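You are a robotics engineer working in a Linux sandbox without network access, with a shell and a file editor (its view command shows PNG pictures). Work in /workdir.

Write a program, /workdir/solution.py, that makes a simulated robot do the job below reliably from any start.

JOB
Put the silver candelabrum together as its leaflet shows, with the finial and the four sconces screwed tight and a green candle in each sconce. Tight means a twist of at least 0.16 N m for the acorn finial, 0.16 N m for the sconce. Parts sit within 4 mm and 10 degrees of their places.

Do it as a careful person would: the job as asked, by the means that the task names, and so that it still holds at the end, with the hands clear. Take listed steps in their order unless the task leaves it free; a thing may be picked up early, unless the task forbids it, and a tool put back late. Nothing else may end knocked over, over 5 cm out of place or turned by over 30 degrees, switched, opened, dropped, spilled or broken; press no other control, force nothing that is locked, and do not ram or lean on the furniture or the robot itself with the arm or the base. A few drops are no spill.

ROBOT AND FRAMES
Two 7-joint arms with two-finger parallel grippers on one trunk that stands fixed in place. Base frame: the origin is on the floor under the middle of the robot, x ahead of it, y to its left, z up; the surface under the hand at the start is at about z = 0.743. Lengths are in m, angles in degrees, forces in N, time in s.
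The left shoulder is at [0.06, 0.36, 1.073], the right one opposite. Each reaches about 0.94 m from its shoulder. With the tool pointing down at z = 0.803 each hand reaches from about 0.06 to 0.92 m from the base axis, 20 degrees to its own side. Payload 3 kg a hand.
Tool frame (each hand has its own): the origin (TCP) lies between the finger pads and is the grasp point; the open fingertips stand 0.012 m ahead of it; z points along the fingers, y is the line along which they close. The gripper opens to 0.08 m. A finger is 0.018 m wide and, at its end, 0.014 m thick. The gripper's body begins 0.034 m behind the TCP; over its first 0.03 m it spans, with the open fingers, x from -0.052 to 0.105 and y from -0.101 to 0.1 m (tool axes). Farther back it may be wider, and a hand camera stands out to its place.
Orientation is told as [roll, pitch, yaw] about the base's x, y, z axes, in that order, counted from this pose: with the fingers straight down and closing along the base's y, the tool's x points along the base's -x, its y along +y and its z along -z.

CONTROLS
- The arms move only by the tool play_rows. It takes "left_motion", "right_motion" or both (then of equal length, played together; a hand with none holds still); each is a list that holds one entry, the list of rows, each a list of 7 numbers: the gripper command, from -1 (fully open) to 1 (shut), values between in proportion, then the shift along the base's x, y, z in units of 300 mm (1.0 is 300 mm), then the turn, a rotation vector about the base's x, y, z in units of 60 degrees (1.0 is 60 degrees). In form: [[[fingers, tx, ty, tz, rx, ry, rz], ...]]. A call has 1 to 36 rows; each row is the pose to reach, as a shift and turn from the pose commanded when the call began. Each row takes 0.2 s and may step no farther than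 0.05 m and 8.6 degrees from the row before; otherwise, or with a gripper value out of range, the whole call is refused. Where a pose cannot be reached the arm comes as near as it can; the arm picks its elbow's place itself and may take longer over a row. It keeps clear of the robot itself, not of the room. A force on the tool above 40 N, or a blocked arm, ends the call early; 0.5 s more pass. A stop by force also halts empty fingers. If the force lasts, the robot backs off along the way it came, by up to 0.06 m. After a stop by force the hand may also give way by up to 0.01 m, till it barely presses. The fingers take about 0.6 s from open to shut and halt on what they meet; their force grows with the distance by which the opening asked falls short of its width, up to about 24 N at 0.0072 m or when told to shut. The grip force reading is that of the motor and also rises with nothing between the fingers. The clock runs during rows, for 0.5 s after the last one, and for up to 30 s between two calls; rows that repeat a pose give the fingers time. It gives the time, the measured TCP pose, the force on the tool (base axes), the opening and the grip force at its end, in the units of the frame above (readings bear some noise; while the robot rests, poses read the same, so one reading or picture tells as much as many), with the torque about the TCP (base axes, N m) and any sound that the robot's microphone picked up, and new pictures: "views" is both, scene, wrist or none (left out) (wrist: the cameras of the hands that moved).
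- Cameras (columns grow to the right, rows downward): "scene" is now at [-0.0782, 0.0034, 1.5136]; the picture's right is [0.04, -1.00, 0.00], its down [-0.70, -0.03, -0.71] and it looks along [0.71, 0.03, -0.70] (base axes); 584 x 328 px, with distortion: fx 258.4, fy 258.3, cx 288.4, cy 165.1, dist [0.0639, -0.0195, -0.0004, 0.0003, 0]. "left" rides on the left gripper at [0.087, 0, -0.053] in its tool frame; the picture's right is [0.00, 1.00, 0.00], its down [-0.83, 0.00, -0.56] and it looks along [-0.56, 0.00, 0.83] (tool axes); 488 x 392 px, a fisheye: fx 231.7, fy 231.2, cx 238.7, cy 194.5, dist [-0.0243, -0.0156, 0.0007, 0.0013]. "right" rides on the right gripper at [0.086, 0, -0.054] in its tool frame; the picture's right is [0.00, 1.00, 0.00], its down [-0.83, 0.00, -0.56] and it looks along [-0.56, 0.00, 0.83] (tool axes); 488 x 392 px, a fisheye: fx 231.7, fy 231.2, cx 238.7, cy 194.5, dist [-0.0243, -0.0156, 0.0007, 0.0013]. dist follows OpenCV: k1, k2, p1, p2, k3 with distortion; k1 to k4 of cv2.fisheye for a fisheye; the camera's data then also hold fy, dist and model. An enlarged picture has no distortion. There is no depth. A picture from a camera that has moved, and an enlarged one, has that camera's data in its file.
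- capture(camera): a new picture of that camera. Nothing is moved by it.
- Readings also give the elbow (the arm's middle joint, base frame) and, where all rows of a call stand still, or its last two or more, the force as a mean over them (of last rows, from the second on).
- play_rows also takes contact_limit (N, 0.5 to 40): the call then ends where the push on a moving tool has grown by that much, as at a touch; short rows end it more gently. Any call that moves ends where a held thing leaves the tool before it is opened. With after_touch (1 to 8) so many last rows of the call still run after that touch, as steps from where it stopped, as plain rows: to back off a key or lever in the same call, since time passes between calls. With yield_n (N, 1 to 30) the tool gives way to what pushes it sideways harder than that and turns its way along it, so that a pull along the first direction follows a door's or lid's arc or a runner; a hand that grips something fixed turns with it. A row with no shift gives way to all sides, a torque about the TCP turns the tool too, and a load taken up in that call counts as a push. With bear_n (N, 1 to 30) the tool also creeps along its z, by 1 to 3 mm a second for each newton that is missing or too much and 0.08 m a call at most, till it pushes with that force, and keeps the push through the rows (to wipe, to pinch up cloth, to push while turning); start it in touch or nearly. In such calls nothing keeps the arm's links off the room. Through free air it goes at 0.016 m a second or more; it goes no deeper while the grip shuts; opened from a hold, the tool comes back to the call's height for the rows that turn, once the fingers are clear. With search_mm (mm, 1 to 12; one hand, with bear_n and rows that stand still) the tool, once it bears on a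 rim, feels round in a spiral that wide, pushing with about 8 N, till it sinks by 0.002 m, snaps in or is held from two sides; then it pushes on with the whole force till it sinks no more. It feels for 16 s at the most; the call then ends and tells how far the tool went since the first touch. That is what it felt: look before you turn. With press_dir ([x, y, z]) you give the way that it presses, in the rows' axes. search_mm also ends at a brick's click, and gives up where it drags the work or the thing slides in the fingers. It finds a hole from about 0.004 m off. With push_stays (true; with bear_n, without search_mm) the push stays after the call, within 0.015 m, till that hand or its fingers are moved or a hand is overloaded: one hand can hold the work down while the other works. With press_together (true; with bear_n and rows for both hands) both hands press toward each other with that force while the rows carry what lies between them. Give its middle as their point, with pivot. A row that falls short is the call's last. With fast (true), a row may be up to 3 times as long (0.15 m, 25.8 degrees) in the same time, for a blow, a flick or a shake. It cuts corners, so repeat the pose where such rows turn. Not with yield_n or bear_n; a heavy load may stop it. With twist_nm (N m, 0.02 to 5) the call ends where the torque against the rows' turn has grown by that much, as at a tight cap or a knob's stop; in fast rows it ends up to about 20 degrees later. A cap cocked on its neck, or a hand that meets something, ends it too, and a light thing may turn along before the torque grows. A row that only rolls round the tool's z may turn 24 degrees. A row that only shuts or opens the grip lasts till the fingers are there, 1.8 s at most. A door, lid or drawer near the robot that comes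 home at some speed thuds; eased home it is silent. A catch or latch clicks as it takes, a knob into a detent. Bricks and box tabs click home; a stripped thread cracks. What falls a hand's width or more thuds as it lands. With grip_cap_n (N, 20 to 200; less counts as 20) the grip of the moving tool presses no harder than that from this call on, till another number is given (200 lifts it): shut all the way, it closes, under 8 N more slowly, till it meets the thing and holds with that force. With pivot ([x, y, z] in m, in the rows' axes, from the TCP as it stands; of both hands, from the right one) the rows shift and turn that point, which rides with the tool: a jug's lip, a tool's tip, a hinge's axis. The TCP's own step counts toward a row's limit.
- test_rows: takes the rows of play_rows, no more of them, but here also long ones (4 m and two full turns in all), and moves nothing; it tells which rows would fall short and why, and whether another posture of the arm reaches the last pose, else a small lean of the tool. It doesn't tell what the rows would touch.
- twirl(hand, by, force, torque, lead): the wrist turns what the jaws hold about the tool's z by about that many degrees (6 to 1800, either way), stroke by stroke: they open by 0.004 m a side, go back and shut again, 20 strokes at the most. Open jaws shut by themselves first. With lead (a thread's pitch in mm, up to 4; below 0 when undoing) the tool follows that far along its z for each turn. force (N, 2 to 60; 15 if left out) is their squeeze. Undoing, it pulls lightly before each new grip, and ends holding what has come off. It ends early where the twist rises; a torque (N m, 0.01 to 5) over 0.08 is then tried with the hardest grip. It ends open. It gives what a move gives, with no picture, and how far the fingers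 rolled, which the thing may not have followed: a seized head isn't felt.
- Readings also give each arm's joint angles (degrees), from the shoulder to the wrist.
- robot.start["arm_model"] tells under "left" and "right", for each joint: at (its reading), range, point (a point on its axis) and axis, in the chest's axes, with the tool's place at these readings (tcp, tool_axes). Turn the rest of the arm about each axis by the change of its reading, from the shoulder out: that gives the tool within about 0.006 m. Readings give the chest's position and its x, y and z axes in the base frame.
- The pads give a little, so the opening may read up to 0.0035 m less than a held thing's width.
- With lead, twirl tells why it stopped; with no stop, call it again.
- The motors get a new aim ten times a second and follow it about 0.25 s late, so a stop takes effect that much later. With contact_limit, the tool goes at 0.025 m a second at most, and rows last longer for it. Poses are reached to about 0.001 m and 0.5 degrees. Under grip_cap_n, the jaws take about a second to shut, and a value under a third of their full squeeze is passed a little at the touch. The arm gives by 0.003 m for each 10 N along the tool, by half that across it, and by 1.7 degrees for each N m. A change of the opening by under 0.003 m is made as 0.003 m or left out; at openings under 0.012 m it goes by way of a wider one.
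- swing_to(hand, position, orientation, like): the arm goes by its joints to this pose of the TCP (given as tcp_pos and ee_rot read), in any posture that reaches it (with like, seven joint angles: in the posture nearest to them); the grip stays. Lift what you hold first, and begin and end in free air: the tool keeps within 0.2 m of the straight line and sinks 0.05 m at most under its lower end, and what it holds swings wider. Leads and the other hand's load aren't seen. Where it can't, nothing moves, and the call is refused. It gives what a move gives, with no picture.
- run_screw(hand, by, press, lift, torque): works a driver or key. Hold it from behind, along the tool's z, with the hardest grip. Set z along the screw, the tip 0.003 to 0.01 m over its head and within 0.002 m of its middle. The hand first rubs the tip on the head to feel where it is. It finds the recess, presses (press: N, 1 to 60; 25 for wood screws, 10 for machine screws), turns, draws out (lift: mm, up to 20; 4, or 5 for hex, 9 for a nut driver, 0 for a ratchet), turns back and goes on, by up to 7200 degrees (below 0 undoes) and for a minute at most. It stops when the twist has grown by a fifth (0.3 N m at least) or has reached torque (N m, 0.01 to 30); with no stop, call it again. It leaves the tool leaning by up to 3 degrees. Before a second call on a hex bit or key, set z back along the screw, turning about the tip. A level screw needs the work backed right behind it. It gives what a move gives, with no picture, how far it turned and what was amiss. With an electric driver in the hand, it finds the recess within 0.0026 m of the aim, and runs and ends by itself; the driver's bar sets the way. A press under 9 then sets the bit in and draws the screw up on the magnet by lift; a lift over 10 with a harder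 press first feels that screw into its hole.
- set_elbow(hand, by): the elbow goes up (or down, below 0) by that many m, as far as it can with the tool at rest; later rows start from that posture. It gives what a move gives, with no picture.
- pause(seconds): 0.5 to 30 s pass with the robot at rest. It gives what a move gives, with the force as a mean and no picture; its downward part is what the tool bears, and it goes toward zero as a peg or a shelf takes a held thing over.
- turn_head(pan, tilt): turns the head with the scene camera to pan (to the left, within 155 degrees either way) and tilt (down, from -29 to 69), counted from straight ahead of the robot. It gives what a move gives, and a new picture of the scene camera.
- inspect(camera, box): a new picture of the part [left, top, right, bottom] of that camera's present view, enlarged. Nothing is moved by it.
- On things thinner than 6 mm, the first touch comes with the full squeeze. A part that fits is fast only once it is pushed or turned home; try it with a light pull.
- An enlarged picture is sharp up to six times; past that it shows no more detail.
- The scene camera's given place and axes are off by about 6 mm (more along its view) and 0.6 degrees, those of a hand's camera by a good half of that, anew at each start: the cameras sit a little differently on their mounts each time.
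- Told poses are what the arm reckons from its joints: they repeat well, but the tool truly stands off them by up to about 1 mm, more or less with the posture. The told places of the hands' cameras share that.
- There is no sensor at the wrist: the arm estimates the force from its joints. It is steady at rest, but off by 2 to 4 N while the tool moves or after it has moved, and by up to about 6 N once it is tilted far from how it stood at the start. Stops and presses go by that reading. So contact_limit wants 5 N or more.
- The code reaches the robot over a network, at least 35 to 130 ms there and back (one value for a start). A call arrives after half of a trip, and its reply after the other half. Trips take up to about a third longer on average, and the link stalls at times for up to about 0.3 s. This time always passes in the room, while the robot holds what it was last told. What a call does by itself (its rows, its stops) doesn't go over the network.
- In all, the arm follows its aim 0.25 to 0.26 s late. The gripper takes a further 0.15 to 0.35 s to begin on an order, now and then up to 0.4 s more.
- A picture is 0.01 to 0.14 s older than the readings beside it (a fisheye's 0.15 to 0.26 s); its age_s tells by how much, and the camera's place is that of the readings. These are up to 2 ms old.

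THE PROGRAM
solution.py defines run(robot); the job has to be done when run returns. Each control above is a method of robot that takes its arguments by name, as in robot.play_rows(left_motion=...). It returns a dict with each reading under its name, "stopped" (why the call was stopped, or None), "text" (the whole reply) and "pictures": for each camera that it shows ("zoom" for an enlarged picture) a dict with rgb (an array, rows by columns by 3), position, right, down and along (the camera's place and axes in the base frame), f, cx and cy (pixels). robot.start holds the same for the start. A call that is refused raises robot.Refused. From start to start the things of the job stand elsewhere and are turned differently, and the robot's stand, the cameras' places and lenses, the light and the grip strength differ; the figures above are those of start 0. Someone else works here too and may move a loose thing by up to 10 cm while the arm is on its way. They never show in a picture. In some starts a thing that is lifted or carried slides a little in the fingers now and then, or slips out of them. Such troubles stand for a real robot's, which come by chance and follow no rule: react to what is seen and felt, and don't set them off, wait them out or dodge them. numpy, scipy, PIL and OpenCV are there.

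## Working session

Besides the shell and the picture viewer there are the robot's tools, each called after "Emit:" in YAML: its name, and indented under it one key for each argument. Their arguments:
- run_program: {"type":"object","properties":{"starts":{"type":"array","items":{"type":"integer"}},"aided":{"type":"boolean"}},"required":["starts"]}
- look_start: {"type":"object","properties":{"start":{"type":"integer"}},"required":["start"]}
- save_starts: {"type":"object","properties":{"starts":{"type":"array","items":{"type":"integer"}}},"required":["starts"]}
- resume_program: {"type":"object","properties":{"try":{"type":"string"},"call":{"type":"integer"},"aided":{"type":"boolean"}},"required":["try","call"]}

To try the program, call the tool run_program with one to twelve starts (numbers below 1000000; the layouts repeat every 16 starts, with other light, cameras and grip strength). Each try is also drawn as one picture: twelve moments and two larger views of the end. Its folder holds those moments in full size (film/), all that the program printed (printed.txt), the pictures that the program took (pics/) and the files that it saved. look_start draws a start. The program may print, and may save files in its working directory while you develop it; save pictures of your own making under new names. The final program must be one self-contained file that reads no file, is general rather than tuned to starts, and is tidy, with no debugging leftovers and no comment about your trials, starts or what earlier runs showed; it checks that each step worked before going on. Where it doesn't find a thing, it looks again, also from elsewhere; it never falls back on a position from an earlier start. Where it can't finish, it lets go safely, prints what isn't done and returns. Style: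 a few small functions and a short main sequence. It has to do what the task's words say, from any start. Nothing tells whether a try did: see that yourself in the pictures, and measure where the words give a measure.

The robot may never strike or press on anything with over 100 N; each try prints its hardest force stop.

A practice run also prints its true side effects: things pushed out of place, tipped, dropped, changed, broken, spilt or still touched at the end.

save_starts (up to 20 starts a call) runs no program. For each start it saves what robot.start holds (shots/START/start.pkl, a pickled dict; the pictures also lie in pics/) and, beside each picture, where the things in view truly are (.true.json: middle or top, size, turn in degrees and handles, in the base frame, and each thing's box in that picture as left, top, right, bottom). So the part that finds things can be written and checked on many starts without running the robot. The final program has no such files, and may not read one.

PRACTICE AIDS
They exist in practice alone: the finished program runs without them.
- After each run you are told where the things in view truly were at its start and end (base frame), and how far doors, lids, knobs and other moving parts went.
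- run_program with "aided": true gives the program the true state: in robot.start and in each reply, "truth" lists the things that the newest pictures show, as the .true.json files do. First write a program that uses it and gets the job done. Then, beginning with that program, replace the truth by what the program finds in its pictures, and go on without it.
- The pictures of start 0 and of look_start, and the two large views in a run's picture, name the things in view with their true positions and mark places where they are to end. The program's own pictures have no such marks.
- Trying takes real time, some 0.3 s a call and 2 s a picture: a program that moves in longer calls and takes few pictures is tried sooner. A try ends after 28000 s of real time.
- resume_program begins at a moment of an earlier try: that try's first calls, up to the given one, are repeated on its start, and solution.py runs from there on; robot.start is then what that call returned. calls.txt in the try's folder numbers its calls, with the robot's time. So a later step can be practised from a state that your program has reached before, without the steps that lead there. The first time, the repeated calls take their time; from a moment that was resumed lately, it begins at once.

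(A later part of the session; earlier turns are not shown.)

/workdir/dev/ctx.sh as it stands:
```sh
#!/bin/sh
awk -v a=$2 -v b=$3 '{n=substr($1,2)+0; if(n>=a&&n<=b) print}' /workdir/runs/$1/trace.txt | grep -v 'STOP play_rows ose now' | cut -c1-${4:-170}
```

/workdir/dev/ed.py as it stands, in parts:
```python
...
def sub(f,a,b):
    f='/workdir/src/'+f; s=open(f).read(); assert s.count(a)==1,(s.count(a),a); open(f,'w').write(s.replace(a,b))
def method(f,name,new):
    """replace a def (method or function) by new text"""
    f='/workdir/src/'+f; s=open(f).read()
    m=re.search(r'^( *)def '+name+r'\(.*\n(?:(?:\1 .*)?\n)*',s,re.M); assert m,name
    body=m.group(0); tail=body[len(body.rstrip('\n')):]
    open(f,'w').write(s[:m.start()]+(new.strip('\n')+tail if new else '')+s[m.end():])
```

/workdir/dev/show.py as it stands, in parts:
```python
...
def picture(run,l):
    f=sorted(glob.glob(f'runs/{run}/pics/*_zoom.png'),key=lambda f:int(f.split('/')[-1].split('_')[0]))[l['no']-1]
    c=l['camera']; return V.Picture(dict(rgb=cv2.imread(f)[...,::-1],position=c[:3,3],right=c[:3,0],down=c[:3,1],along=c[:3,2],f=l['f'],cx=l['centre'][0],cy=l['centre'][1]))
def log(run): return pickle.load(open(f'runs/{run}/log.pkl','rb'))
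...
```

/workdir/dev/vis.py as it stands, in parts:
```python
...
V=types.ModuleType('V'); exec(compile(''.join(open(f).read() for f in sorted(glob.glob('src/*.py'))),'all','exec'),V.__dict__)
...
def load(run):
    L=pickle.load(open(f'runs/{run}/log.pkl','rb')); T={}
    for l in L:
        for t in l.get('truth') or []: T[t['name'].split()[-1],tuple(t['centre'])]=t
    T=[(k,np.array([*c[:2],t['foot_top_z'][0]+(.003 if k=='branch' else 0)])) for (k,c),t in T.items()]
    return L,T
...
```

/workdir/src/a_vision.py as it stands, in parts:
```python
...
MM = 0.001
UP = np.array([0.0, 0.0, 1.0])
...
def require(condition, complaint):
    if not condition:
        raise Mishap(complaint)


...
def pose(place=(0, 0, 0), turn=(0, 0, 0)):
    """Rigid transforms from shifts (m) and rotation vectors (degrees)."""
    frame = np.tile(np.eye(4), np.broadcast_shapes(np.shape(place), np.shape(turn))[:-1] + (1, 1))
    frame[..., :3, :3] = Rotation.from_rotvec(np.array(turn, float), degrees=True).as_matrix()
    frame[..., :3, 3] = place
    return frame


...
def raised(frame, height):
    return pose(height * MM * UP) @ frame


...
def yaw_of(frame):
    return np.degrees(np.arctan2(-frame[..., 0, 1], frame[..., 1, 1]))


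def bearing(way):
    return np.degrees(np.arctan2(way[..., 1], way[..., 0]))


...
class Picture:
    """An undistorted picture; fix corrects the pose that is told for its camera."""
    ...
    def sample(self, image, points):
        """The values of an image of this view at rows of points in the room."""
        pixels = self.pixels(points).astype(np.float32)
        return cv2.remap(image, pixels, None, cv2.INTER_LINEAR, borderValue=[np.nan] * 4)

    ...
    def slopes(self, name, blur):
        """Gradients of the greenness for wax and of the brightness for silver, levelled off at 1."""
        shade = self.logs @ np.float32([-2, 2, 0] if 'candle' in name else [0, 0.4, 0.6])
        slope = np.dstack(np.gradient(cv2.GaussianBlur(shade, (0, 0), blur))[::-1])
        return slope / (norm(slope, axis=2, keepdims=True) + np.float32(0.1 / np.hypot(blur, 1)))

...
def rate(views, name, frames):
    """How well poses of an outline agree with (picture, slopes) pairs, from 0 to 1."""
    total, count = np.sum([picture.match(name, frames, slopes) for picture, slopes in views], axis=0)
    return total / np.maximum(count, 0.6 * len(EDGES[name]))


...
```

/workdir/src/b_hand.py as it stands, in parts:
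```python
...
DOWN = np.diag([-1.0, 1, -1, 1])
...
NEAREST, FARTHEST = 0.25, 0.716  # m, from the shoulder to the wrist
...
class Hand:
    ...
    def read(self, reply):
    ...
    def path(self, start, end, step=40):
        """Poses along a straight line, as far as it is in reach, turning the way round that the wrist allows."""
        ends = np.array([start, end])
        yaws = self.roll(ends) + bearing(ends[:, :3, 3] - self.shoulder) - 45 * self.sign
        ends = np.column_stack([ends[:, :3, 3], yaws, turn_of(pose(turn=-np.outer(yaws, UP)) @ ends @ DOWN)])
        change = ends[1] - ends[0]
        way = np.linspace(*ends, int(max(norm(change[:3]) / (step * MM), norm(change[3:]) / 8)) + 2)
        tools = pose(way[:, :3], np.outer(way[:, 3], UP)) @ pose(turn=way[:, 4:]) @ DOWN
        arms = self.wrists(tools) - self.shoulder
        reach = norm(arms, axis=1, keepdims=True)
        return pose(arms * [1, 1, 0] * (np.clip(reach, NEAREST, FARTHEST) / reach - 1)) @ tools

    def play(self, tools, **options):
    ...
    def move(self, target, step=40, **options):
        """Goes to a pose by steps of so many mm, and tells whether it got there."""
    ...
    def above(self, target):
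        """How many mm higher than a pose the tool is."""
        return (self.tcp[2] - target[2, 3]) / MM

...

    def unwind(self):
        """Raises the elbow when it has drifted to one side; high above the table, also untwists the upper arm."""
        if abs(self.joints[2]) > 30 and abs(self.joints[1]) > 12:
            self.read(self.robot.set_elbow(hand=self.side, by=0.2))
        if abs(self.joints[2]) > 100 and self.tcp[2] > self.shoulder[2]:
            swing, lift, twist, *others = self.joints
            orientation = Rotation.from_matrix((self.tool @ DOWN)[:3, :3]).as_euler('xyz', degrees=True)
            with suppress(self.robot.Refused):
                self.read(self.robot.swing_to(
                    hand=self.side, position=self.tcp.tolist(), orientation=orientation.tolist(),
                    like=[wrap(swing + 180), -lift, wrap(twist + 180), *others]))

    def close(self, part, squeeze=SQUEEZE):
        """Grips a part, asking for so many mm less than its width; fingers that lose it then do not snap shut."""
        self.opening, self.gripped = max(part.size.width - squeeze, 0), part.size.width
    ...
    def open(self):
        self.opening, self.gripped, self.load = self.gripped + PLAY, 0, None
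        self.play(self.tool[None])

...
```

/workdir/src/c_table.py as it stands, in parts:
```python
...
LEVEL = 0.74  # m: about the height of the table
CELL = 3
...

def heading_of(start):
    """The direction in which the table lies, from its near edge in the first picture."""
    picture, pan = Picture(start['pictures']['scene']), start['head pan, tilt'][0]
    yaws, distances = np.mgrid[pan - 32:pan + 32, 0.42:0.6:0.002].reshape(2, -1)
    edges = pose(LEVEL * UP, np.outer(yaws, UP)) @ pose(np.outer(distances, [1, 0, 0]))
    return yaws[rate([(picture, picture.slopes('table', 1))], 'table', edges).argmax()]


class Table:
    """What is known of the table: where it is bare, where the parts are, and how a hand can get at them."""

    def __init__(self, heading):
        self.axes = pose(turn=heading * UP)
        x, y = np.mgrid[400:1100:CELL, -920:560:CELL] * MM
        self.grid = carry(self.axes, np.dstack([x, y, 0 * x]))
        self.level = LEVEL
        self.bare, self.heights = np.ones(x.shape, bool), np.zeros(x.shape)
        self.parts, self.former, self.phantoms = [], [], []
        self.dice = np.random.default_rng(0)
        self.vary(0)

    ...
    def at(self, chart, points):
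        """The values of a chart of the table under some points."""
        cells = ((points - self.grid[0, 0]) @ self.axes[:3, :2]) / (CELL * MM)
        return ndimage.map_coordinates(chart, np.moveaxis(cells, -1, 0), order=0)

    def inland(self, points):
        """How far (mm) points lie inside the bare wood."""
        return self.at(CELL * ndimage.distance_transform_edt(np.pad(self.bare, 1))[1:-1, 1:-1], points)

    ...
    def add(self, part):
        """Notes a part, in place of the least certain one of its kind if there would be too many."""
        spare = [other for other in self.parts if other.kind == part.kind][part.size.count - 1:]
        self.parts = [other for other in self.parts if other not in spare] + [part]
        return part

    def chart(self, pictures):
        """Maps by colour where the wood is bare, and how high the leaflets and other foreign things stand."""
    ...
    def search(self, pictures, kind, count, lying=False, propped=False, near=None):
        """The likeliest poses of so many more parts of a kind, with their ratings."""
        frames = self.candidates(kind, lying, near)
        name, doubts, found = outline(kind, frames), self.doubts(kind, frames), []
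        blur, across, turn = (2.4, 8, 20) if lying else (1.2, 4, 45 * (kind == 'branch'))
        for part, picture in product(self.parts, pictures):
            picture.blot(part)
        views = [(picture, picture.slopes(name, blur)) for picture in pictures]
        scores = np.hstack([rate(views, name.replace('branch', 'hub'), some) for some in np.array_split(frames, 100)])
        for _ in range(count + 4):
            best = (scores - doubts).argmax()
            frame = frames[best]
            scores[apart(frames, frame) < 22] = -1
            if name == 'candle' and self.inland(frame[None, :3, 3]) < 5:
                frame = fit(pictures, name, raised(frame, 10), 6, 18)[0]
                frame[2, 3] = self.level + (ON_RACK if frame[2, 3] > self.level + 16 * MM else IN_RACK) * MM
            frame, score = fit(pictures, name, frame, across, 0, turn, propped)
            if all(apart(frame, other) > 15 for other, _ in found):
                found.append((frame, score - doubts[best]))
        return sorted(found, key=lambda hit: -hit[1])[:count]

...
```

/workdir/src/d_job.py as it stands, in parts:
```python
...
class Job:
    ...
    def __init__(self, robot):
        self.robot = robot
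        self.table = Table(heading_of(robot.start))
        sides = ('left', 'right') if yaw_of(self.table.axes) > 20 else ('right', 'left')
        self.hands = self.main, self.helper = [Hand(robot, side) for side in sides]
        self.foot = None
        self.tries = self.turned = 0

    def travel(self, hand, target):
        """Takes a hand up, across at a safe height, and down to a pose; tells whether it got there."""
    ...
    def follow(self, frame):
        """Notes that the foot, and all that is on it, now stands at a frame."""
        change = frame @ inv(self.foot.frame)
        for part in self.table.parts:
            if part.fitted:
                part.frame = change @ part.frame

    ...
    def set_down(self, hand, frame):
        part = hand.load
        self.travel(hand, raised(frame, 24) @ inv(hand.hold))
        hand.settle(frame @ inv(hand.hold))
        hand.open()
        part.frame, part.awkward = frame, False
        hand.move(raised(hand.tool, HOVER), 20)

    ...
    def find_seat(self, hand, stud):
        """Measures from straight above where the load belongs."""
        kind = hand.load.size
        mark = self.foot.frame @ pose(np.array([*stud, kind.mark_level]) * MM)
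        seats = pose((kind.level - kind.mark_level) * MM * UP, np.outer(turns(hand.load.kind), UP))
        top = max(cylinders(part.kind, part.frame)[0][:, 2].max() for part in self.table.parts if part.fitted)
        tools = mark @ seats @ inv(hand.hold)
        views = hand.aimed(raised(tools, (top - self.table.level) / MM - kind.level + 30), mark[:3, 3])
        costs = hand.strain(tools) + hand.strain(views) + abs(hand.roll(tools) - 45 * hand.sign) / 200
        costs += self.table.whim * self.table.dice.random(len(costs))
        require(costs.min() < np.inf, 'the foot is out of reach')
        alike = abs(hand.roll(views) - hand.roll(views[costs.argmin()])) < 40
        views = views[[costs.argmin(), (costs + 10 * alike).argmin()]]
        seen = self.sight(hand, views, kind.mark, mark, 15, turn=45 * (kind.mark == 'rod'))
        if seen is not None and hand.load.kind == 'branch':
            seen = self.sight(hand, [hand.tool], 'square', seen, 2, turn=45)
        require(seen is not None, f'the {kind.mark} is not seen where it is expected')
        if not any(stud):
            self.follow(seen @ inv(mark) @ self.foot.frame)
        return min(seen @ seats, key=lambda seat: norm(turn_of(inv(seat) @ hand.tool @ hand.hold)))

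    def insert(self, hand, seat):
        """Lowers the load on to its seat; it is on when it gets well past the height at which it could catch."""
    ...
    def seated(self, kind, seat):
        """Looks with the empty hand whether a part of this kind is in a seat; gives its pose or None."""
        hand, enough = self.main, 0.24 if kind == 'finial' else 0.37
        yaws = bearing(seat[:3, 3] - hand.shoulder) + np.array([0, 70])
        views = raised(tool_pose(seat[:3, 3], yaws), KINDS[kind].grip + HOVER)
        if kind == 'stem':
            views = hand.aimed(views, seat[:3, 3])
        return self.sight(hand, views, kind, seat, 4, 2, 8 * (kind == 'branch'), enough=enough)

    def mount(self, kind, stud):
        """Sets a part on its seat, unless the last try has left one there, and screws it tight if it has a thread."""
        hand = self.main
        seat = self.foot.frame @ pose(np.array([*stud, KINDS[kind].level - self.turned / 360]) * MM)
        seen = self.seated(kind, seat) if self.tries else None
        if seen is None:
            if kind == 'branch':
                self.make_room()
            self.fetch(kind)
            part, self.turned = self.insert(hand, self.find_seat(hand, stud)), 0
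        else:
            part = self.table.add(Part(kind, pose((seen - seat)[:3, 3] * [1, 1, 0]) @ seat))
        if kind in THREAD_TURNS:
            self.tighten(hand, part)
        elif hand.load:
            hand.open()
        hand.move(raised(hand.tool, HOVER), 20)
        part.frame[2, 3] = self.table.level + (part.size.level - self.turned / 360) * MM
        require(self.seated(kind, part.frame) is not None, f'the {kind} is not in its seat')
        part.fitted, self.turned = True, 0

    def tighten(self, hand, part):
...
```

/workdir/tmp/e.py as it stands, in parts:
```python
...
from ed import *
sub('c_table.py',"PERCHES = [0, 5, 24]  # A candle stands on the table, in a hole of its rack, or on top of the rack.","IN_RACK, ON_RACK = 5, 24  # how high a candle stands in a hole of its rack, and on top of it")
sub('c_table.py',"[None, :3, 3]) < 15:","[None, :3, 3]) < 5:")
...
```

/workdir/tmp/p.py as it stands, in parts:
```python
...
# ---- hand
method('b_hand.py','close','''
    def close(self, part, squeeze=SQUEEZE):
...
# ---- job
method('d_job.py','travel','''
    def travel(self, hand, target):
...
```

View /workdir/tmp/a.png

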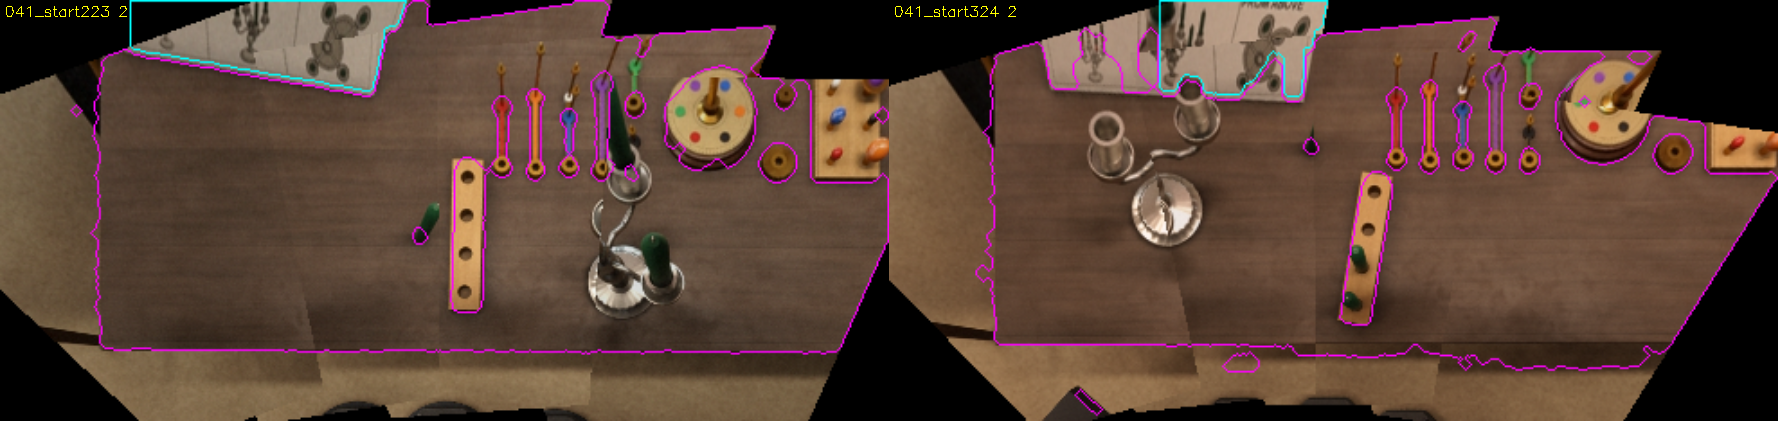

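```bash
cd /workdir; cat dev/show.py | head -40; cat > dev/wax.py <<'E'
from show import *
import glob
np.set_printoptions(suppress=True,precision=2,linewidth=200)
for f in sorted(glob.glob('runs/0[34]*/log.pkl')):
    run=f[5:-8]
    L=log(run); done=set()
    for i,c in enumerate(L):
        if c['name']!='chart' or 'axes' not in c: continue
        nxt=[l for l in L[i:i+60] if l['name']=='candle' and l.get('truth') and l['score']>.5 and l['frame'][2,3]<c['level']+.03]
        if not nxt: continue
        l=nxt[0]; t=min([t for t in l['truth'] if 'candle' in t['name'].split()[-1]],key=lambda t:np.linalg.norm(np.array(t['centre'][:2])-l['frame'][:2,3]))
        z=(t['centre'][2]-c['level'])*1e3
        if t['tilt']>3 or z>52.5 or tuple(t['centre']) in done: continue
        done.add(tuple(t['centre']))
        T=V.Table(V.yaw_of(c['axes'])); P=[picture(run,p) for p in c['pics']]
        T.level=c['level']; T.chart(P)
        col=np.array([p.sample(cv2.GaussianBlur(p.logs,(0,0),1.5),T.grid+T.level*V.UP) for p in P])@np.array([[1,-1,0],[-1,2,-1],[0,1,0]]).T
        red,yel,br=np.moveaxis(col-np.nanmedian(col,axis=(0,1,2)),3,0)
        p=np.array([t['centre']])
        print(run,p[0],'inl',T.inland(p),'red',T.at(np.fmax.reduce(red),p),'yel',T.at(np.fmin.reduce(yel),p),'br',T.at(np.fmax.reduce(br),p),'guess z',round((l['frame'][2,3]-c['level'])*1e3))
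E
python3 dev/wax.py 2>&1 | tail -40
```

```text
from vis import *
def picture(run,l):
    f=sorted(glob.glob(f'runs/{run}/pics/*_zoom.png'),key=lambda f:int(f.split('/')[-1].split('_')[0]))[l['no']-1]
    c=l['camera']; return V.Picture(dict(rgb=cv2.imread(f)[...,::-1],position=c[:3,3],right=c[:3,0],down=c[:3,1],along=c[:3,2],f=l['f'],cx=l['centre'][0],cy=l['centre'][1]))
def log(run): return pickle.load(open(f'runs/{run}/log.pkl','rb'))
if __name__=='__main__':
    ims=[];tags=[]
    for a in sys.argv[1:]:
        run,nos=a.split(':'); L=log(run)
        for n in eval('['+nos+']'):
            c=[l for l in L if l.get('no')==n]
            if c: l=c[-1]; ims.append(draw(picture(run,l),l['name'],l['frame'])); tags.append(f"{n} {l['name']} {l['score']:.2f}")
            else: ims.append(rgb(picture(run,dict(L[0],no=n)))); tags.append(n)
    sheet(ims,'tmp/a.png',min(4,len(ims)),tags,.8)
030_start111 [0.6  0.1  0.79] inl [0.] red [-0.25] yel [0.42] br [-1.06] guess z 0
034_start1 [ 0.77 -0.24  0.79] inl [0.] red [-0.34] yel [0.51] br [-0.96] guess z 0
034_start108 [0.7  0.01 0.78] inl [0.] red [-0.29] yel [0.44] br [-0.97] guess z 0
034_start108 [ 0.57 -0.15  0.78] inl [60.] red [0.01] yel [-0.02] br [-0.12] guess z 0
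034_start108 [ 0.59 -0.32  0.78] inl [0.] red [-0.37] yel [0.54] br [-0.57] guess z 5
034_start111 [ 0.71 -0.    0.79] inl [0.] red [-0.36] yel [0.55] br [-0.9] guess z 0
034_start3 [ 0.57 -0.15  0.79] inl [63.07] red [0.01] yel [-0.02] br [-0.01] guess z 0
034_start5 [0.58 0.1  0.79] inl [0.] red [-0.48] yel [0.67] br [-0.78] guess z 0
034_start5 [0.64 0.05 0.79] inl [0.] red [-0.33] yel [0.47] br [-0.88] guess z 0
034_start5 [ 0.58 -0.25  0.79] inl [45.] red [0.02] yel [-0.03] br [0.] guess z 0
034_start8 [ 0.57 -0.3   0.79] inl [51.] red [0.01] yel [-0.01] br [0.06] guess z 0
035_start208 [ 0.68 -0.01  0.78] inl [0.] red [-0.23] yel [0.34] br [-0.95] guess z 0
035_start209 [0.64 0.08 0.79] inl [0.] red [-0.26] yel [0.41] br [-1.02] guess z 0
035_start209 [ 0.58 -0.2   0.79] inl [52.39] red [0.01] yel [-0.01] br [0.04] guess z 0
035_start210 [ 0.7  -0.69  0.78] inl [0.] red [-0.42] yel [0.58] br [-0.76] guess z 23
035_start210 [ 0.61 -0.68  0.78] inl [0.] red [-0.38] yel [0.53] br [-0.84] guess z 0
035_start210 [ 0.61 -0.68  0.78] inl [0.] red [-0.46] yel [0.61] br [-0.8] guess z 0
035_start217 [ 0.68 -0.01  0.8 ] inl [0.] red [-0.28] yel [0.41] br [-0.97] guess z 0
041_start223 [ 0.71 -0.06  0.78] inl [0.] red [-0.28] yel [0.56] br [-0.91] guess z 5
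041_start324 [0.73 0.45 0.8 ] inl [0.] red [-0.29] yel [0.49] br [-1.27] guess z 5
041_start326 [-0.08 -1.07  0.78] inl [0.] red [-0.44] yel [0.72] br [-1.11] guess z 4
041_start326 [-0.17 -0.88  0.78] inl [57.71] red [-0.63] yel [0.84] br [-0.41] guess z 0
041_start338 [0.61 0.04 0.8 ] inl [0.] red [-0.3] yel [0.38] br [-0.8] guess z 5
```

```bash
cd /workdir; ls shots | tr '\n' ' '; cat > dev/edge.py <<'E'
from show import *
import glob,os
for f in sorted(glob.glob('runs/0[34]*/log.pkl')):
    run=f[5:-8]; n=run.split('start')[1]
    if not os.path.exists(f'shots/{n}/start.pkl'): continue
    s=pickle.load(open(f'shots/{n}/start.pkl','rb'))
    c=[c for c in log(run) if c['name']=='chart' and 'axes' in c]
    if not c: continue
    c=c[0]
    picture_,pan=V.Picture(s['pictures']['scene']),s['head pan, tilt'][0]
    yaws,distances=np.mgrid[pan-32:pan+32,0.42:0.6:0.002].reshape(2,-1)
    edges=V.pose(V.LEVEL*V.UP,np.outer(yaws,V.UP))@V.pose(np.outer(distances,[1,0,0]))
    i=V.rate([(picture_,picture_.slopes('table',1))],'table',edges).argmax()
    T=V.Table(yaws[i]); P=[picture(run,p) for p in c['pics']]; T.level=c['level']; T.chart(P)
    e=400+3*T.bare.argmax(0)
    print(run,round(yaws[i],1),round(distances[i],3),round(c['level'],3),[int(np.median(x)) for x in np.array_split(e[40:-60],8)])
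E
python3 dev/edge.py
```

```text
0 1 10 11 12 13 14 15 2 213 3 300 301 302 303 304 305 306 307 308 309 310 311 312 313 314 315 316 317 318 319 320 321 322 323 324 325 326 327 328 329 330 331 332 333 334 335 336 337 338 339 340 341 342 343 344 345 346 347 348 349 350 351 352 353 354 355 356 357 358 359 360 361 362 363 364 365 366 367 368 369 370 371 372 373 374 375 376 377 378 379 380 381 382 383 384 385 386 387 388 389 390 391 392 393 394 395 396 397 398 4 5 6 7 8 9 031_start3 -6.0 0.504 0.745 [530, 526, 523, 526, 523, 517, 514, 514]
031_start8 -3.2 0.522 0.738 [532, 529, 526, 529, 529, 526, 526, 523]
032_start3 -6.0 0.504 0.745 [530, 526, 523, 523, 523, 517, 517, 514]
033_start10 -2.9 0.51 0.74 [623, 511, 511, 511, 508, 505, 508, 508]
033_start3 -6.0 0.504 0.745 [529, 529, 529, 526, 523, 520, 520, 517]
033_start8 -3.2 0.522 0.739 [527, 529, 529, 529, 526, 526, 526, 526]
034_start1 3.6 0.518 0.741 [508, 511, 511, 511, 514, 514, 517, 517]
034_start3 -6.0 0.504 0.744 [529, 529, 526, 526, 523, 520, 517, 517]
034_start5 3.1 0.528 0.741 [517, 520, 520, 523, 526, 529, 532, 535]
034_start8 -3.2 0.522 0.738 [529, 529, 529, 529, 529, 526, 526, 526]
034_start9 -8.1 0.532 0.735 [776, 529, 526, 520, 517, 514, 508, 505]
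041_start213 46.7 0.532 0.734 [493, 487, 505, 511, 514, 529, 526, 526]
041_start324 41.4 0.534 0.748 [514, 481, 490, 511, 511, 526, 526, 526]
041_start326 -49.4 0.528 0.731 [499, 506, 514, 535, 535, 535, 535, 535]
041_start338 0.1 0.54 0.745 [535, 538, 538, 541, 541, 541, 544, 544]
041_start341 47.3 0.506 0.733 [499, 484, 487, 508, 508, 529, 529, 532]
041_start358 40.8 0.53 0.736 [535, 490, 529, 535, 535, 535, 535, 535]
041_start392 -2.1 0.534 0.734 [520, 520, 523, 523, 526, 526, 529, 529]
```

```bash
cd /workdir; grep -E "TIGHT|MISHAP|INSERT sconce" runs/041_start341/trace.txt | cut -c1-620; dev/ctx.sh 041_start341 800 850 200;  dev/ctx.sh 041_start341 40 130 200
```

```text
[56 120s] MISHAP the fingers missed the stem
[96 204s] MISHAP the stem has slipped
[188 399s] MISHAP the stem has slipped
[247 524s] MISHAP the stem is not in its seat
[398 828s] TIGHT finial 19 [-1.1  0.  -1. ] -0.11/25.5 0.02/24.4 -0.21/25.5 -0.09/24.4 -0.07/25.5 0.11/24.4 -0.16/25.2 -0.14/24.4 0.03/25.2 -0.06/25.2 0.02/25.2 0.03/25.2 0.13/25.2 0.15/25.2 0.00/25.2 0.11/25.0 -0.06/24.4 0.23/24.4 0.51/24.4
[514 1049s] INSERT sconce [-0.3 -0.7  0. ] [-1.6, -2.2, 0.3] w 30.2
[548 1113s] TIGHT sconce 10 [0.9 0.8 0.6] 0.03/30.2 0.05/28.9 -0.04/30.4 -0.03/28.9 -0.03/30.4 0.00/30.4 0.00/30.4 0.01/30.4 0.24/30.4 0.40/30.4
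[568 1151s] INSERT sconce [-0.4 -1.  -0.3] [1.7, 0.8, -1.2] w 28.6
[602 1213s] TIGHT sconce 10 [0.2 0.9 0.4] 0.12/28.6 0.04/30.2 0.19/28.9 -0.01/30.4 0.01/28.9 -0.02/28.9 -0.10/28.9 0.13/28.9 0.20/28.9 0.41/28.9
[622 1250s] INSERT sconce [-0.3 -1.4 -0. ] [2.6, -3.6, 1.0] w 30.2
[659 1322s] TIGHT sconce 11 [-1.8  1.  -1.4] 0.12/30.2 -0.15/29.1 -0.02/30.2 0.02/29.4 -0.28/30.2 -0.01/30.2 0.02/30.2 0.12/30.2 0.14/30.2 0.41/30.2 0.57/30.2
[682 1367s] INSERT sconce [ 0.1 -0.1  0.9] [0.6, 0.3, -0.8] w 28.6
[810 1572s] TIGHT sconce 41 [0.3 0.5 0.1] 0.10/28.6 -0.08/30.2 -0.08/29.1 0.01/30.2 0.04/29.4 -0.18/29.4 0.12/29.4 0.18/29.4 0.10/29.4 -0.01/29.4 0.15/29.4 -0.03/29.4 0.37/29.4 0.08/29.1 -0.10/29.1 0.00/29.1 0.03/29.1 0.02/28.9 0.01/28.9 0.15/28.9 0.20/28.9 -0.03/28.9 0.03/28.9 0.00/28.9 0.09/28.9 0.00/28.9 -0.09/28.9 -0.16/28.9 0.12/28.9 0.11/28.9 -0.06/28.9 0.03/28.9 0.02/28.9 -0.02/28.9 0.02/28.9 -0.14/28.9 0.06/28.9 0.09/29.6 0.37/29.6 0.17/29.1 0.39/29.1
[815 1579s] MISHAP the sconce is not in its seat
[837 1635s] TIGHT sconce 2 [ -0.3   0.7 -83.8] 0.34/29.4 0.64/28.9
[810 1572s] TIGHT sconce 41 [0.3 0.5 0.1] 0.10/28.6 -0.08/30.2 -0.08/29.1 0.01/30.2 0.04/29.4 -0.18/29.4 0.12/29.4 0.18/29.4 0.10/29.4 -0.01/29.4 0.15/29.4 -0.03/29.4 0.37/29.4 0.08/29.1 -0.10/29.1 0.
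[813 1576s]   #82 sconce 0.11 d [-3.6  4.   1.4] 0.0 err [ 0.5 -3.4  2. ] tilt 0
[815 1579s]   #83 sconce 0.11 d [-3.4  4.   1.9] 0.0 err [ 0.7 -3.4  2.6] tilt 0
[815 1579s] SEATED sconce False 0.11 0.11
[815 1579s] MISHAP the sconce is not in its seat
[818 1587s]   SHORT left [0.838 0.047 1.1  ] [-64.3  25.2  -1. ] [0.4 0.  0.2] [21.5, 58.8, 1.4, 22.6, -1.1, 98.3, 70.9]
[827 1597s] SURVEY 0.7326 [0.732] 15 ca[0.694 0.469] ca[0.657 0.421] ca[0.62  0.374] ca[0.584 0.327]
[827 1597s] ODD sconce [0.437, 0.729] z 156 tilt 0 missed #87
[829 1621s]   #88 sconce 0.77 d [ 0.4  1.3 -0.2] 0.0 err [ 1.  -0.5  0.5] tilt 0
[829 1621s] SEATED sconce True 0.77
[837 1635s] TIGHT sconce 2 [ -0.3   0.7 -83.8] 0.34/29.4 0.64/28.9
[840 1638s]   #89 sconce 0.78 d [ 0.2 -0.1 -0.7] 0.0 err [ 1.3 -0.6 -0. ] tilt 0
[840 1638s] SEATED sconce True 0.78
[844 1644s]   #90 candle 0.70 d [-0.7 -0.9  0. ] 0.0 err [-0.5 -1.3  0.6] tilt 0
[844 1644s] PICK left candle [0.694 0.468 0.814] y13 t8
[45 100s]   #14 foot 0.66 d [-1.1  0.8  0. ] 0.0 err [-1.8 -0.9  1.1] tilt 0
[51 110s]   #15 stem 0.86 d [-0.2 -0.3  0. ] 0.0 err [0.3 0.  0.6] tilt 0
[51 110s] PICK left stem [0.297 0.584 0.777] y2 t10
[56 120s] MISHAP the fingers missed the stem
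[66 137s]   SHORT left [0.863 0.072 1.1  ] [-80.1  28.3  -1.3] [-0.4 -0.2  0.1] [17.9, 56.0, 6.6, 27.8, -5.9, 96.5, 56.1]
[74 146s] SURVEY 0.7326 [0.732] 16 pa[0.409 0.505] pa[0.513 0.393] pa[0.522 0.501] pa[0.612 0.568] sc[0.576 0.438] sc[0.412 0.399] sc[0.647 0.505] sc[0.72  0.556] br[0.346 0.767] st[0.371 0.606] ca[0.
[78 174s]   #20 stem 0.15 d [-0.3 -1.1 -2. ] 0.0 err [157.7  85.8  28.6] tilt 0
[84 183s]   #21 stem 0.17 d [-0.5 -1.7 -1.4] 0.0 err [157.5  85.2  29.1] tilt 0
[84 183s] SEATED stem False 0.15 0.17
[89 191s]   #22 stem 0.82 d [-0.1 -0.9  0. ] 0.0 err [ 1.2 -0.9  0.6] tilt 0
[89 191s] PICK left stem [0.371 0.605 0.777] y52 t0
[96 204s]   STOP play_rows ng left the tool; the commanded pose is now the measured one [0.1, -0.8, 1.1] [3.5, -1.6, 0.4]
[96 204s] MISHAP the stem has slipped
[101 213s]   SHORT left [0.856 0.073 1.1  ] [-68.5  33.3  -6.9] [ 0.   0.  -1.4] [17.6, 56.1, 5.0, 28.5, -4.1, 95.5, 57.8]
[109 222s] SURVEY 0.7326 [0.732] 16 pa[0.409 0.506] pa[0.513 0.393] pa[0.522 0.502] pa[0.612 0.568] sc[0.575 0.439] sc[0.411 0.399] sc[0.647 0.505] sc[0.72  0.556] br[0.346 0.768] ca[0.694 0.469] ca[0
[109 222s] ODD stem [0.393, 0.601] z 16 tilt 84 lying #26
[113 258s]   #27 stem 0.16 d [ 0.2 -2.1  2. ] 0.0 err [135.2  90.2  50.6] tilt 84
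[119 266s]   #28 stem 0.17 d [-0.3 -2.1 -0.5] 0.0 err [134.7  90.2  48. ] tilt 84
[119 266s] SEATED stem False 0.16 0.17
[124 277s]   #29 lying stem 0.59 d [-0.7 -1.9  0. ] 0.3 err [1.4 2.6 1.9] tilt 84
[124 277s] PICK left stem [0.403 0.603 0.752] y-60 t0
[129 283s]   #30 lying stem 0.57 d [0.2 0.2 0. ] 0.3 err [1.6 2.6 1.9] tilt 84
[129 283s] PICK left stem [0.404 0.603 0.752] y-60 t0
```

```bash
cd /workdir; python3 - <<'E'
import glob,re,numpy as np
R={'finial':[],'sconce':[]}
for f in sorted(glob.glob('runs/0[234]*/trace.txt')):
    for l in open(f):
        if 'TIGHT' in l:
            v=[float(x) for x in re.findall(r'(-?\d\.\d\d)/',l)]
            if len(v)>3: R[l.split('TIGHT ')[1].split()[0]].append((f[5:-10],len(v),v[-6:]))
for k,r in R.items():
    print(k,len(r),'strokes',np.percentile([x[1] for x in r],[0,10,50,90,100]),'last',np.percentile([x[2][-1] for x in r],[0,5,10,25,50,90,100]))
    for x in sorted(r,key=lambda x:x[2][-1])[:10]: print('  ',x)
E
grep -h HEARD runs/0[234]*/trace.txt | sed 's/.*HEARD//' | sort | uniq -c | sort -rn | head
```

```text
finial 32 strokes [ 4.  6. 15. 19. 19.] last [-0.16  -0.037  0.021  0.19   0.26   0.397  0.51 ]
   ('030_start108', 4, [-0.02, -0.04, -0.03, -0.16])
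   ('030_start110', 6, [0.12, -0.01, 0.03, 0.01, 0.06, -0.07])
   ('030_start111', 6, [0.02, 0.08, 0.0, 0.01, 0.0, -0.01])
   ('030_start115', 6, [-0.07, 0.03, -0.04, -0.02, -0.02, 0.02])
   ('030_start109', 4, [-0.03, 0.02, 0.02, 0.03])
   ('030_start114', 5, [-0.08, -0.03, -0.03, -0.05, 0.03])
   ('030_start113', 6, [0.0, 0.0, -0.03, 0.03, 0.04, 0.04])
   ('028_start8', 15, [0.07, 0.01, 0.08, 0.04, 0.19, 0.19])
   ('030_start109', 8, [-0.14, -0.06, 0.31, 0.32, 0.39, 0.19])
   ('041_start326', 16, [0.06, 0.13, 0.17, 0.21, 0.22, 0.2])
sconce 92 strokes [ 4.  9. 10. 11. 41.] last [-0.1     0.2055  0.232   0.32    0.4     0.51    0.65  ]
   ('030_start111', 4, [-0.02, 0.0, -0.01, -0.1])
   ('028_start8', 10, [0.05, -0.04, 0.03, 0.1, 0.18, 0.19])
   ('041_start326', 10, [-0.08, 0.0, 0.26, 0.28, 0.19, 0.19])
   ('026_start3', 26, [0.01, -0.08, 0.08, 0.06, 0.11, 0.2])
   ('028_start6', 10, [-0.05, 0.06, 0.07, 0.11, 0.19, 0.2])
   ('028_start11', 17, [0.09, -0.05, -0.02, 0.07, 0.18, 0.21])
   ('028_start7', 9, [0.04, -0.01, 0.05, -0.08, 0.19, 0.21])
   ('028_start6', 9, [0.07, 0.01, 0.01, 0.04, 0.22, 0.22])
   ('028_start8', 10, [0.0, -0.04, -0.01, 0.08, 0.21, 0.22])
   ('028_start4', 9, [-0.15, 0.07, 0.15, 0.05, 0.31, 0.23])
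    123  thud
      2  thud, thud
```

```bash
cd /workdir; python3 - <<'E'
import glob,re,numpy as np
for k in ['finial','sconce']:
  print(k)
  for f in sorted(glob.glob('runs/04*/trace.txt')):
    o=[]
    for l in open(f):
        if 'TIGHT '+k in l:
            v=[round(100*float(x)) for x in re.findall(r'(-?\d\.\d\d)/',l)]
            o.append(' '.join(map(str,v[(8 if k=='finial' else 4):][-10:])))
    print('  ',' | '.join(o))
E
```

```text
finial
   -4 -3 9 11 20 5 0 8 29 40
   -2 -1 -1 9 17 20 30
   -9 0 5 3 10 18 34 43
   -3 2 6 13 17 21 22 20
   5 -3 7 8 18 20 33
   -6 2 3 13 15 0 11 -6 23 51
   -3 1 13 9 23 26 10 10 21 37
   5 9 16 2 1 -6 18 23 28 22
sconce
   1 2 9 21 26 40 | -5 4 6 15 35 15 55 |  | -3 -3 1 0 23 24 57 | 0 -2 7 11 17 23 38
   -17 -4 2 30 23 54 | -13 -1 0 16 12 49 | -2 5 7 10 16 39 47 | 3 15 3 16 16 37 48
   0 -8 0 2 0 1 7 16 25 35 | -1 2 -1 8 29 31 | 4 -1 8 17 20 41 | 8 2 5 8 29 24 56
   1 9 16 17 34 | -4 3 0 15 18 33 26 | -8 0 26 28 19 19 | 3 1 -2 6 3 14 22 48
   1 -1 0 12 21 26 48 | -2 5 -1 6 20 50 | -26 -1 8 3 19 31 51 | -3 2 12 29 36
   -3 0 0 1 24 40 | 1 -2 -10 13 20 41 | -28 -1 2 12 14 41 57 | 3 2 -2 2 -14 6 9 37 17 39 | 
   -1 7 6 20 33 27 | 2 -1 0 19 27 50 | 3 -6 9 7 29 16 48 | -12 3 -16 18 42
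   4 -3 2 18 41 | 1 -3 3 7 19 15 43 | 3 4 3 3 21 46 | -2 0 4 7 29 25 34
```

```bash
cd /workdir; cp -r src tmp/src_041; cat dev/ed.py; cat dev/t8.py; grep -n "Table(\|heading_of" dev/*.py | cut -c1-140; python3 - <<'E'
import sys; sys.path.insert(0,'dev')
from ed import *
sub('b_hand.py',"""        reach = norm(arms, axis=1, keepdims=True)
        return pose(arms * [1, 1, 0] * (np.clip(reach, NEAREST, FARTHEST) / reach - 1)) @ tools
""","""        spans = np.sqrt(np.clip(norm(arms, axis=1), NEAREST, FARTHEST) ** 2 - arms[:, 2] ** 2)
        return pose(arms * np.outer(spans / norm(arms[:, :2], axis=1) - 1, [1, 1, 0])) @ tools
""")
method('b_hand.py','unwind','''    def unwind(self):
        """Raises the elbow when it has drifted to one side; a twisted or locked arm is reset, high above the table."""
        if abs(self.joints[2]) > 30 and abs(self.joints[1]) > 12 and not self.load:
            self.read(self.robot.set_elbow(hand=self.side, by=0.2))
        (swing, _, twist, bend, _, _, roll), here = self.joints, self.tool
        if abs(swing) > 160 or bend < 25 or abs(twist) > 90 and not self.load:
            self.move(raised(here, -self.above(self.rest)))
            orientation = Rotation.from_matrix((self.tool @ DOWN)[:3, :3]).as_euler('xyz', degrees=True)
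            with suppress(self.robot.Refused):
                self.read(self.robot.swing_to(
                    hand=self.side, position=self.tcp.tolist(), orientation=orientation.tolist(),
                    like=[float(bearing(self.tcp - self.shoulder)), 10, 0, 110, 0, 70, roll]))
            self.move(here)
''')
sub('c_table.py','''def heading_of(start):
    """The direction in which the table lies, from its near edge in the first picture."""''','''def near_edge(start):
    """The direction and the distance (mm) of the table's near edge, from the first picture."""''')
sub('c_table.py','''    yaws, distances = np.mgrid[pan - 32:pan + 32, 0.42:0.6:0.002].reshape(2, -1)
    edges = pose(LEVEL * UP, np.outer(yaws, UP)) @ pose(np.outer(distances, [1, 0, 0]))
    return yaws[rate([(picture, picture.slopes('table', 1))], 'table', edges).argmax()]
''','''    yaws, distances = np.mgrid[pan - 32:pan + 32, 420:600:2].reshape(2, -1)
    edges = pose(LEVEL * UP, np.outer(yaws, UP)) @ pose(np.outer(distances, [MM, 0, 0]))
    best = rate([(picture, picture.slopes('table', 1))], 'table', edges).argmax()
    return yaws[best], distances[best]
''')
sub('c_table.py','def __init__(self, heading):','def __init__(self, heading, distance):')
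sub('c_table.py','np.mgrid[400:1100:CELL','np.mgrid[distance - 10:1100:CELL')
sub('d_job.py','Table(heading_of(robot.start))','Table(*near_edge(robot.start))')
sub('c_table.py',"""name == 'candle' and self.inland(frame[None, :3, 3]) < 5:""","""name == 'candle' and self.at(ndimage.uniform_filter(1.0 * self.bare, 15), frame[None, :3, 3]) < 0.45:""")
sub('d_job.py',"""        self.travel(hand, raised(frame, 24) @ inv(hand.hold))
""","""        arrived = self.travel(hand, raised(frame, 24) @ inv(hand.hold))
        require(arrived or hand.stopped, f'the {hand.side} hand falls short')
""")
sub('d_job.py',"""        if not any(stud):
            self.follow(seen @ inv(mark) @ self.foot.frame)
""","""        if any(stud):  # Tightening may have turned the whole about the part that was fitted last.
            seen = seen @ pose(turn=np.diff(bearing(np.subtract([mark, seen], self.last.frame)[:, :3, 3])) * UP)
        self.follow(seen @ inv(mark) @ self.foot.frame)
""")
sub('d_job.py',"self.foot = None","self.foot = self.last = None")
sub('d_job.py',"kind, seat, 4, 2, 8","kind, seat, 8, 2, 8")
sub('d_job.py',"""        require(self.seated(kind, part.frame) is not None, f'the {kind} is not in its seat')
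        part.fitted, self.turned = True, 0
""","""        seen = self.seated(kind, part.frame)
        require(seen is not None, f'the {kind} is not in its seat')
        part.fitted, self.last, self.turned = True, part, 0
        self.follow(pose((seen - part.frame)[:3, 3] * [1, 1, 0]) @ self.foot.frame)
""")
E
./build.sh dev/hooks.py; python3 - <<'E'
import glob,re,collections,numpy as np
D=collections.defaultdict(list)
for f in sorted(glob.glob('/workdir/runs/0[34]*/trace.txt')):
    if int(f.split('/')[-2][:3])<33: continue
    for l in open(f):
        if 'SEATED' in l:
            w=l.split('SEATED ')[1].split(); D[w[0],w[1]].append(max(map(float,w[2:])))
for k in sorted(D): v=np.sort(D[k]); print(k,len(v),v[:6] if k[1]=='True' else v[-8:],np.median(v))
E
```

```text
import re
def sub(f,a,b):
    f='/workdir/src/'+f; s=open(f).read(); assert s.count(a)==1,(s.count(a),a); open(f,'w').write(s.replace(a,b))
def method(f,name,new):
    """replace a def (method or function) by new text"""
    f='/workdir/src/'+f; s=open(f).read()
    m=re.search(r'^( *)def '+name+r'\(.*\n(?:(?:\1 .*)?\n)*',s,re.M); assert m,name
    body=m.group(0); tail=body[len(body.rstrip('\n')):]
    open(f,'w').write(s[:m.start()]+(new.strip('\n')+tail if new else '')+s[m.end():])
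from show import *
for a in sys.argv[1:]:
    run,i=a.split(':'); L=log(run); c=[l for l in L if l['name']=='chart'][int(i)]
    P=[picture(run,p) for p in c['pics']]; T=V.Table(V.yaw_of(c['axes'])); T.level=c['level']; t=time.time(); T.chart(P); T.find_parts(P)
    print(a,len(T.parts),round(time.time()-t,1),' '.join(f"{'L'*V.lies(p.frame)}{p.kind[:2]}{p.frame[:2,3].round(3)}{(p.frame[2,3]-T.level)*1e3:.0f}" for p in T.parts))
dev/charts.py:6:        c=C[i]; T=V.Table(V.yaw_of(c['axes'])); P=[picture(run,p) for p in c['pics']]
dev/charts2.py:6:        c=C[i]; T=V.Table(V.yaw_of(c['axes'])); P=[picture(run,p) for p in c['pics']]
dev/edge.py:14:    T=V.Table(yaws[i]); P=[picture(run,p) for p in c['pics']]; T.level=c['level']; T.chart(P)
dev/fake.py:36:    V.heading_of=lambda s:TRUE[n]+turn
dev/fake.py:42:        c=[l for l in log(run) if l['name']=='chart'][0]; T=V.Table(TRUE[n]); T.level=c['level']; T.chart([picture(run,p) for
dev/t11.py:4:    c=[l for l in log(run) if l['name']=='chart'][0]; T=V.Table(V.yaw_of(c['axes'])); P=[picture(run,p) for p in c['pics']]
dev/t12.py:5:        T=V.Table(V.yaw_of(c['axes'])); P=[picture(run,p) for p in c['pics']]; T.level=c['level']; T.chart(P)
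dev/t13.py:5:    c=C[0]; T=V.Table(V.yaw_of(c['axes'])); P=[picture(run,p) for p in c['pics']]; T.level=c['level']; T.chart(P)
dev/t14.py:15:    P=[picture(run,p) for p in c['pics']]; T=V.Table(V.yaw_of(c['axes'])); T.level=c['level']; T.chart(P)
dev/t15.py:7:    T=V.Table(V.yaw_of(c['axes'])); T.level,T.bare,T.heights=c['level'],c['bare'],c['heights']
dev/t4.py:6:    st=pickle.load(open(f'shots/{s}/start.pkl','rb')); tb=V.Table(st['head pan, tilt'][0]); tb.level=z
dev/t6.py:5:    P=[picture(run,p) for p in c['pics']]; T=V.Table(V.yaw_of(c['axes'])); T.level=c['level']; T.chart(P); print(a)
dev/t7.py:5:    P=[picture(run,p) for p in c['pics']]; T=V.Table(V.yaw_of(c['axes'])); T.level=c['level']; T.chart(P)
dev/t8.py:4:    P=[picture(run,p) for p in c['pics']]; T=V.Table(V.yaw_of(c['axes'])); T.level=c['level']; t=time.time(); T.chart(P); T.find
dev/wax.py:15:        T=V.Table(V.yaw_of(c['axes'])); P=[picture(run,p) for p in c['pics']]
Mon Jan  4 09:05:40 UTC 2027
('branch', 'False') 29 [0.13 0.14 0.14 0.14 0.14 0.14 0.14 0.14] 0.13
('branch', 'True') 26 [0.57 0.57 0.57 0.6  0.6  0.63] 0.69
('candle', 'False') 145 [0.22 0.24 0.25 0.26 0.26 0.26 0.27 0.28] 0.15
('candle', 'True') 79 [0.41 0.51 0.57 0.61 0.62 0.63] 0.73
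('finial', 'False') 50 [0.15 0.15 0.15 0.15 0.16 0.16 0.16 0.17] 0.13
('finial', 'True') 23 [0.24 0.27 0.29 0.3  0.3  0.31] 0.32
('pan', 'False') 94 [0.18 0.19 0.19 0.25 0.27 0.32 0.33 0.36] 0.12
('pan', 'True') 92 [0.4  0.46 0.51 0.52 0.52 0.53] 0.68
('sconce', 'False') 107 [0.11 0.11 0.11 0.11 0.12 0.12 0.12 0.14] 0.08
('sconce', 'True') 89 [0.4  0.47 0.54 0.56 0.57 0.57] 0.73
('stem', 'False') 19 [0.18 0.19 0.19 0.2  0.2  0.2  0.21 0.21] 0.18
('stem', 'True') 29 [0.4  0.44 0.46 0.52 0.55 0.59] 0.7
```

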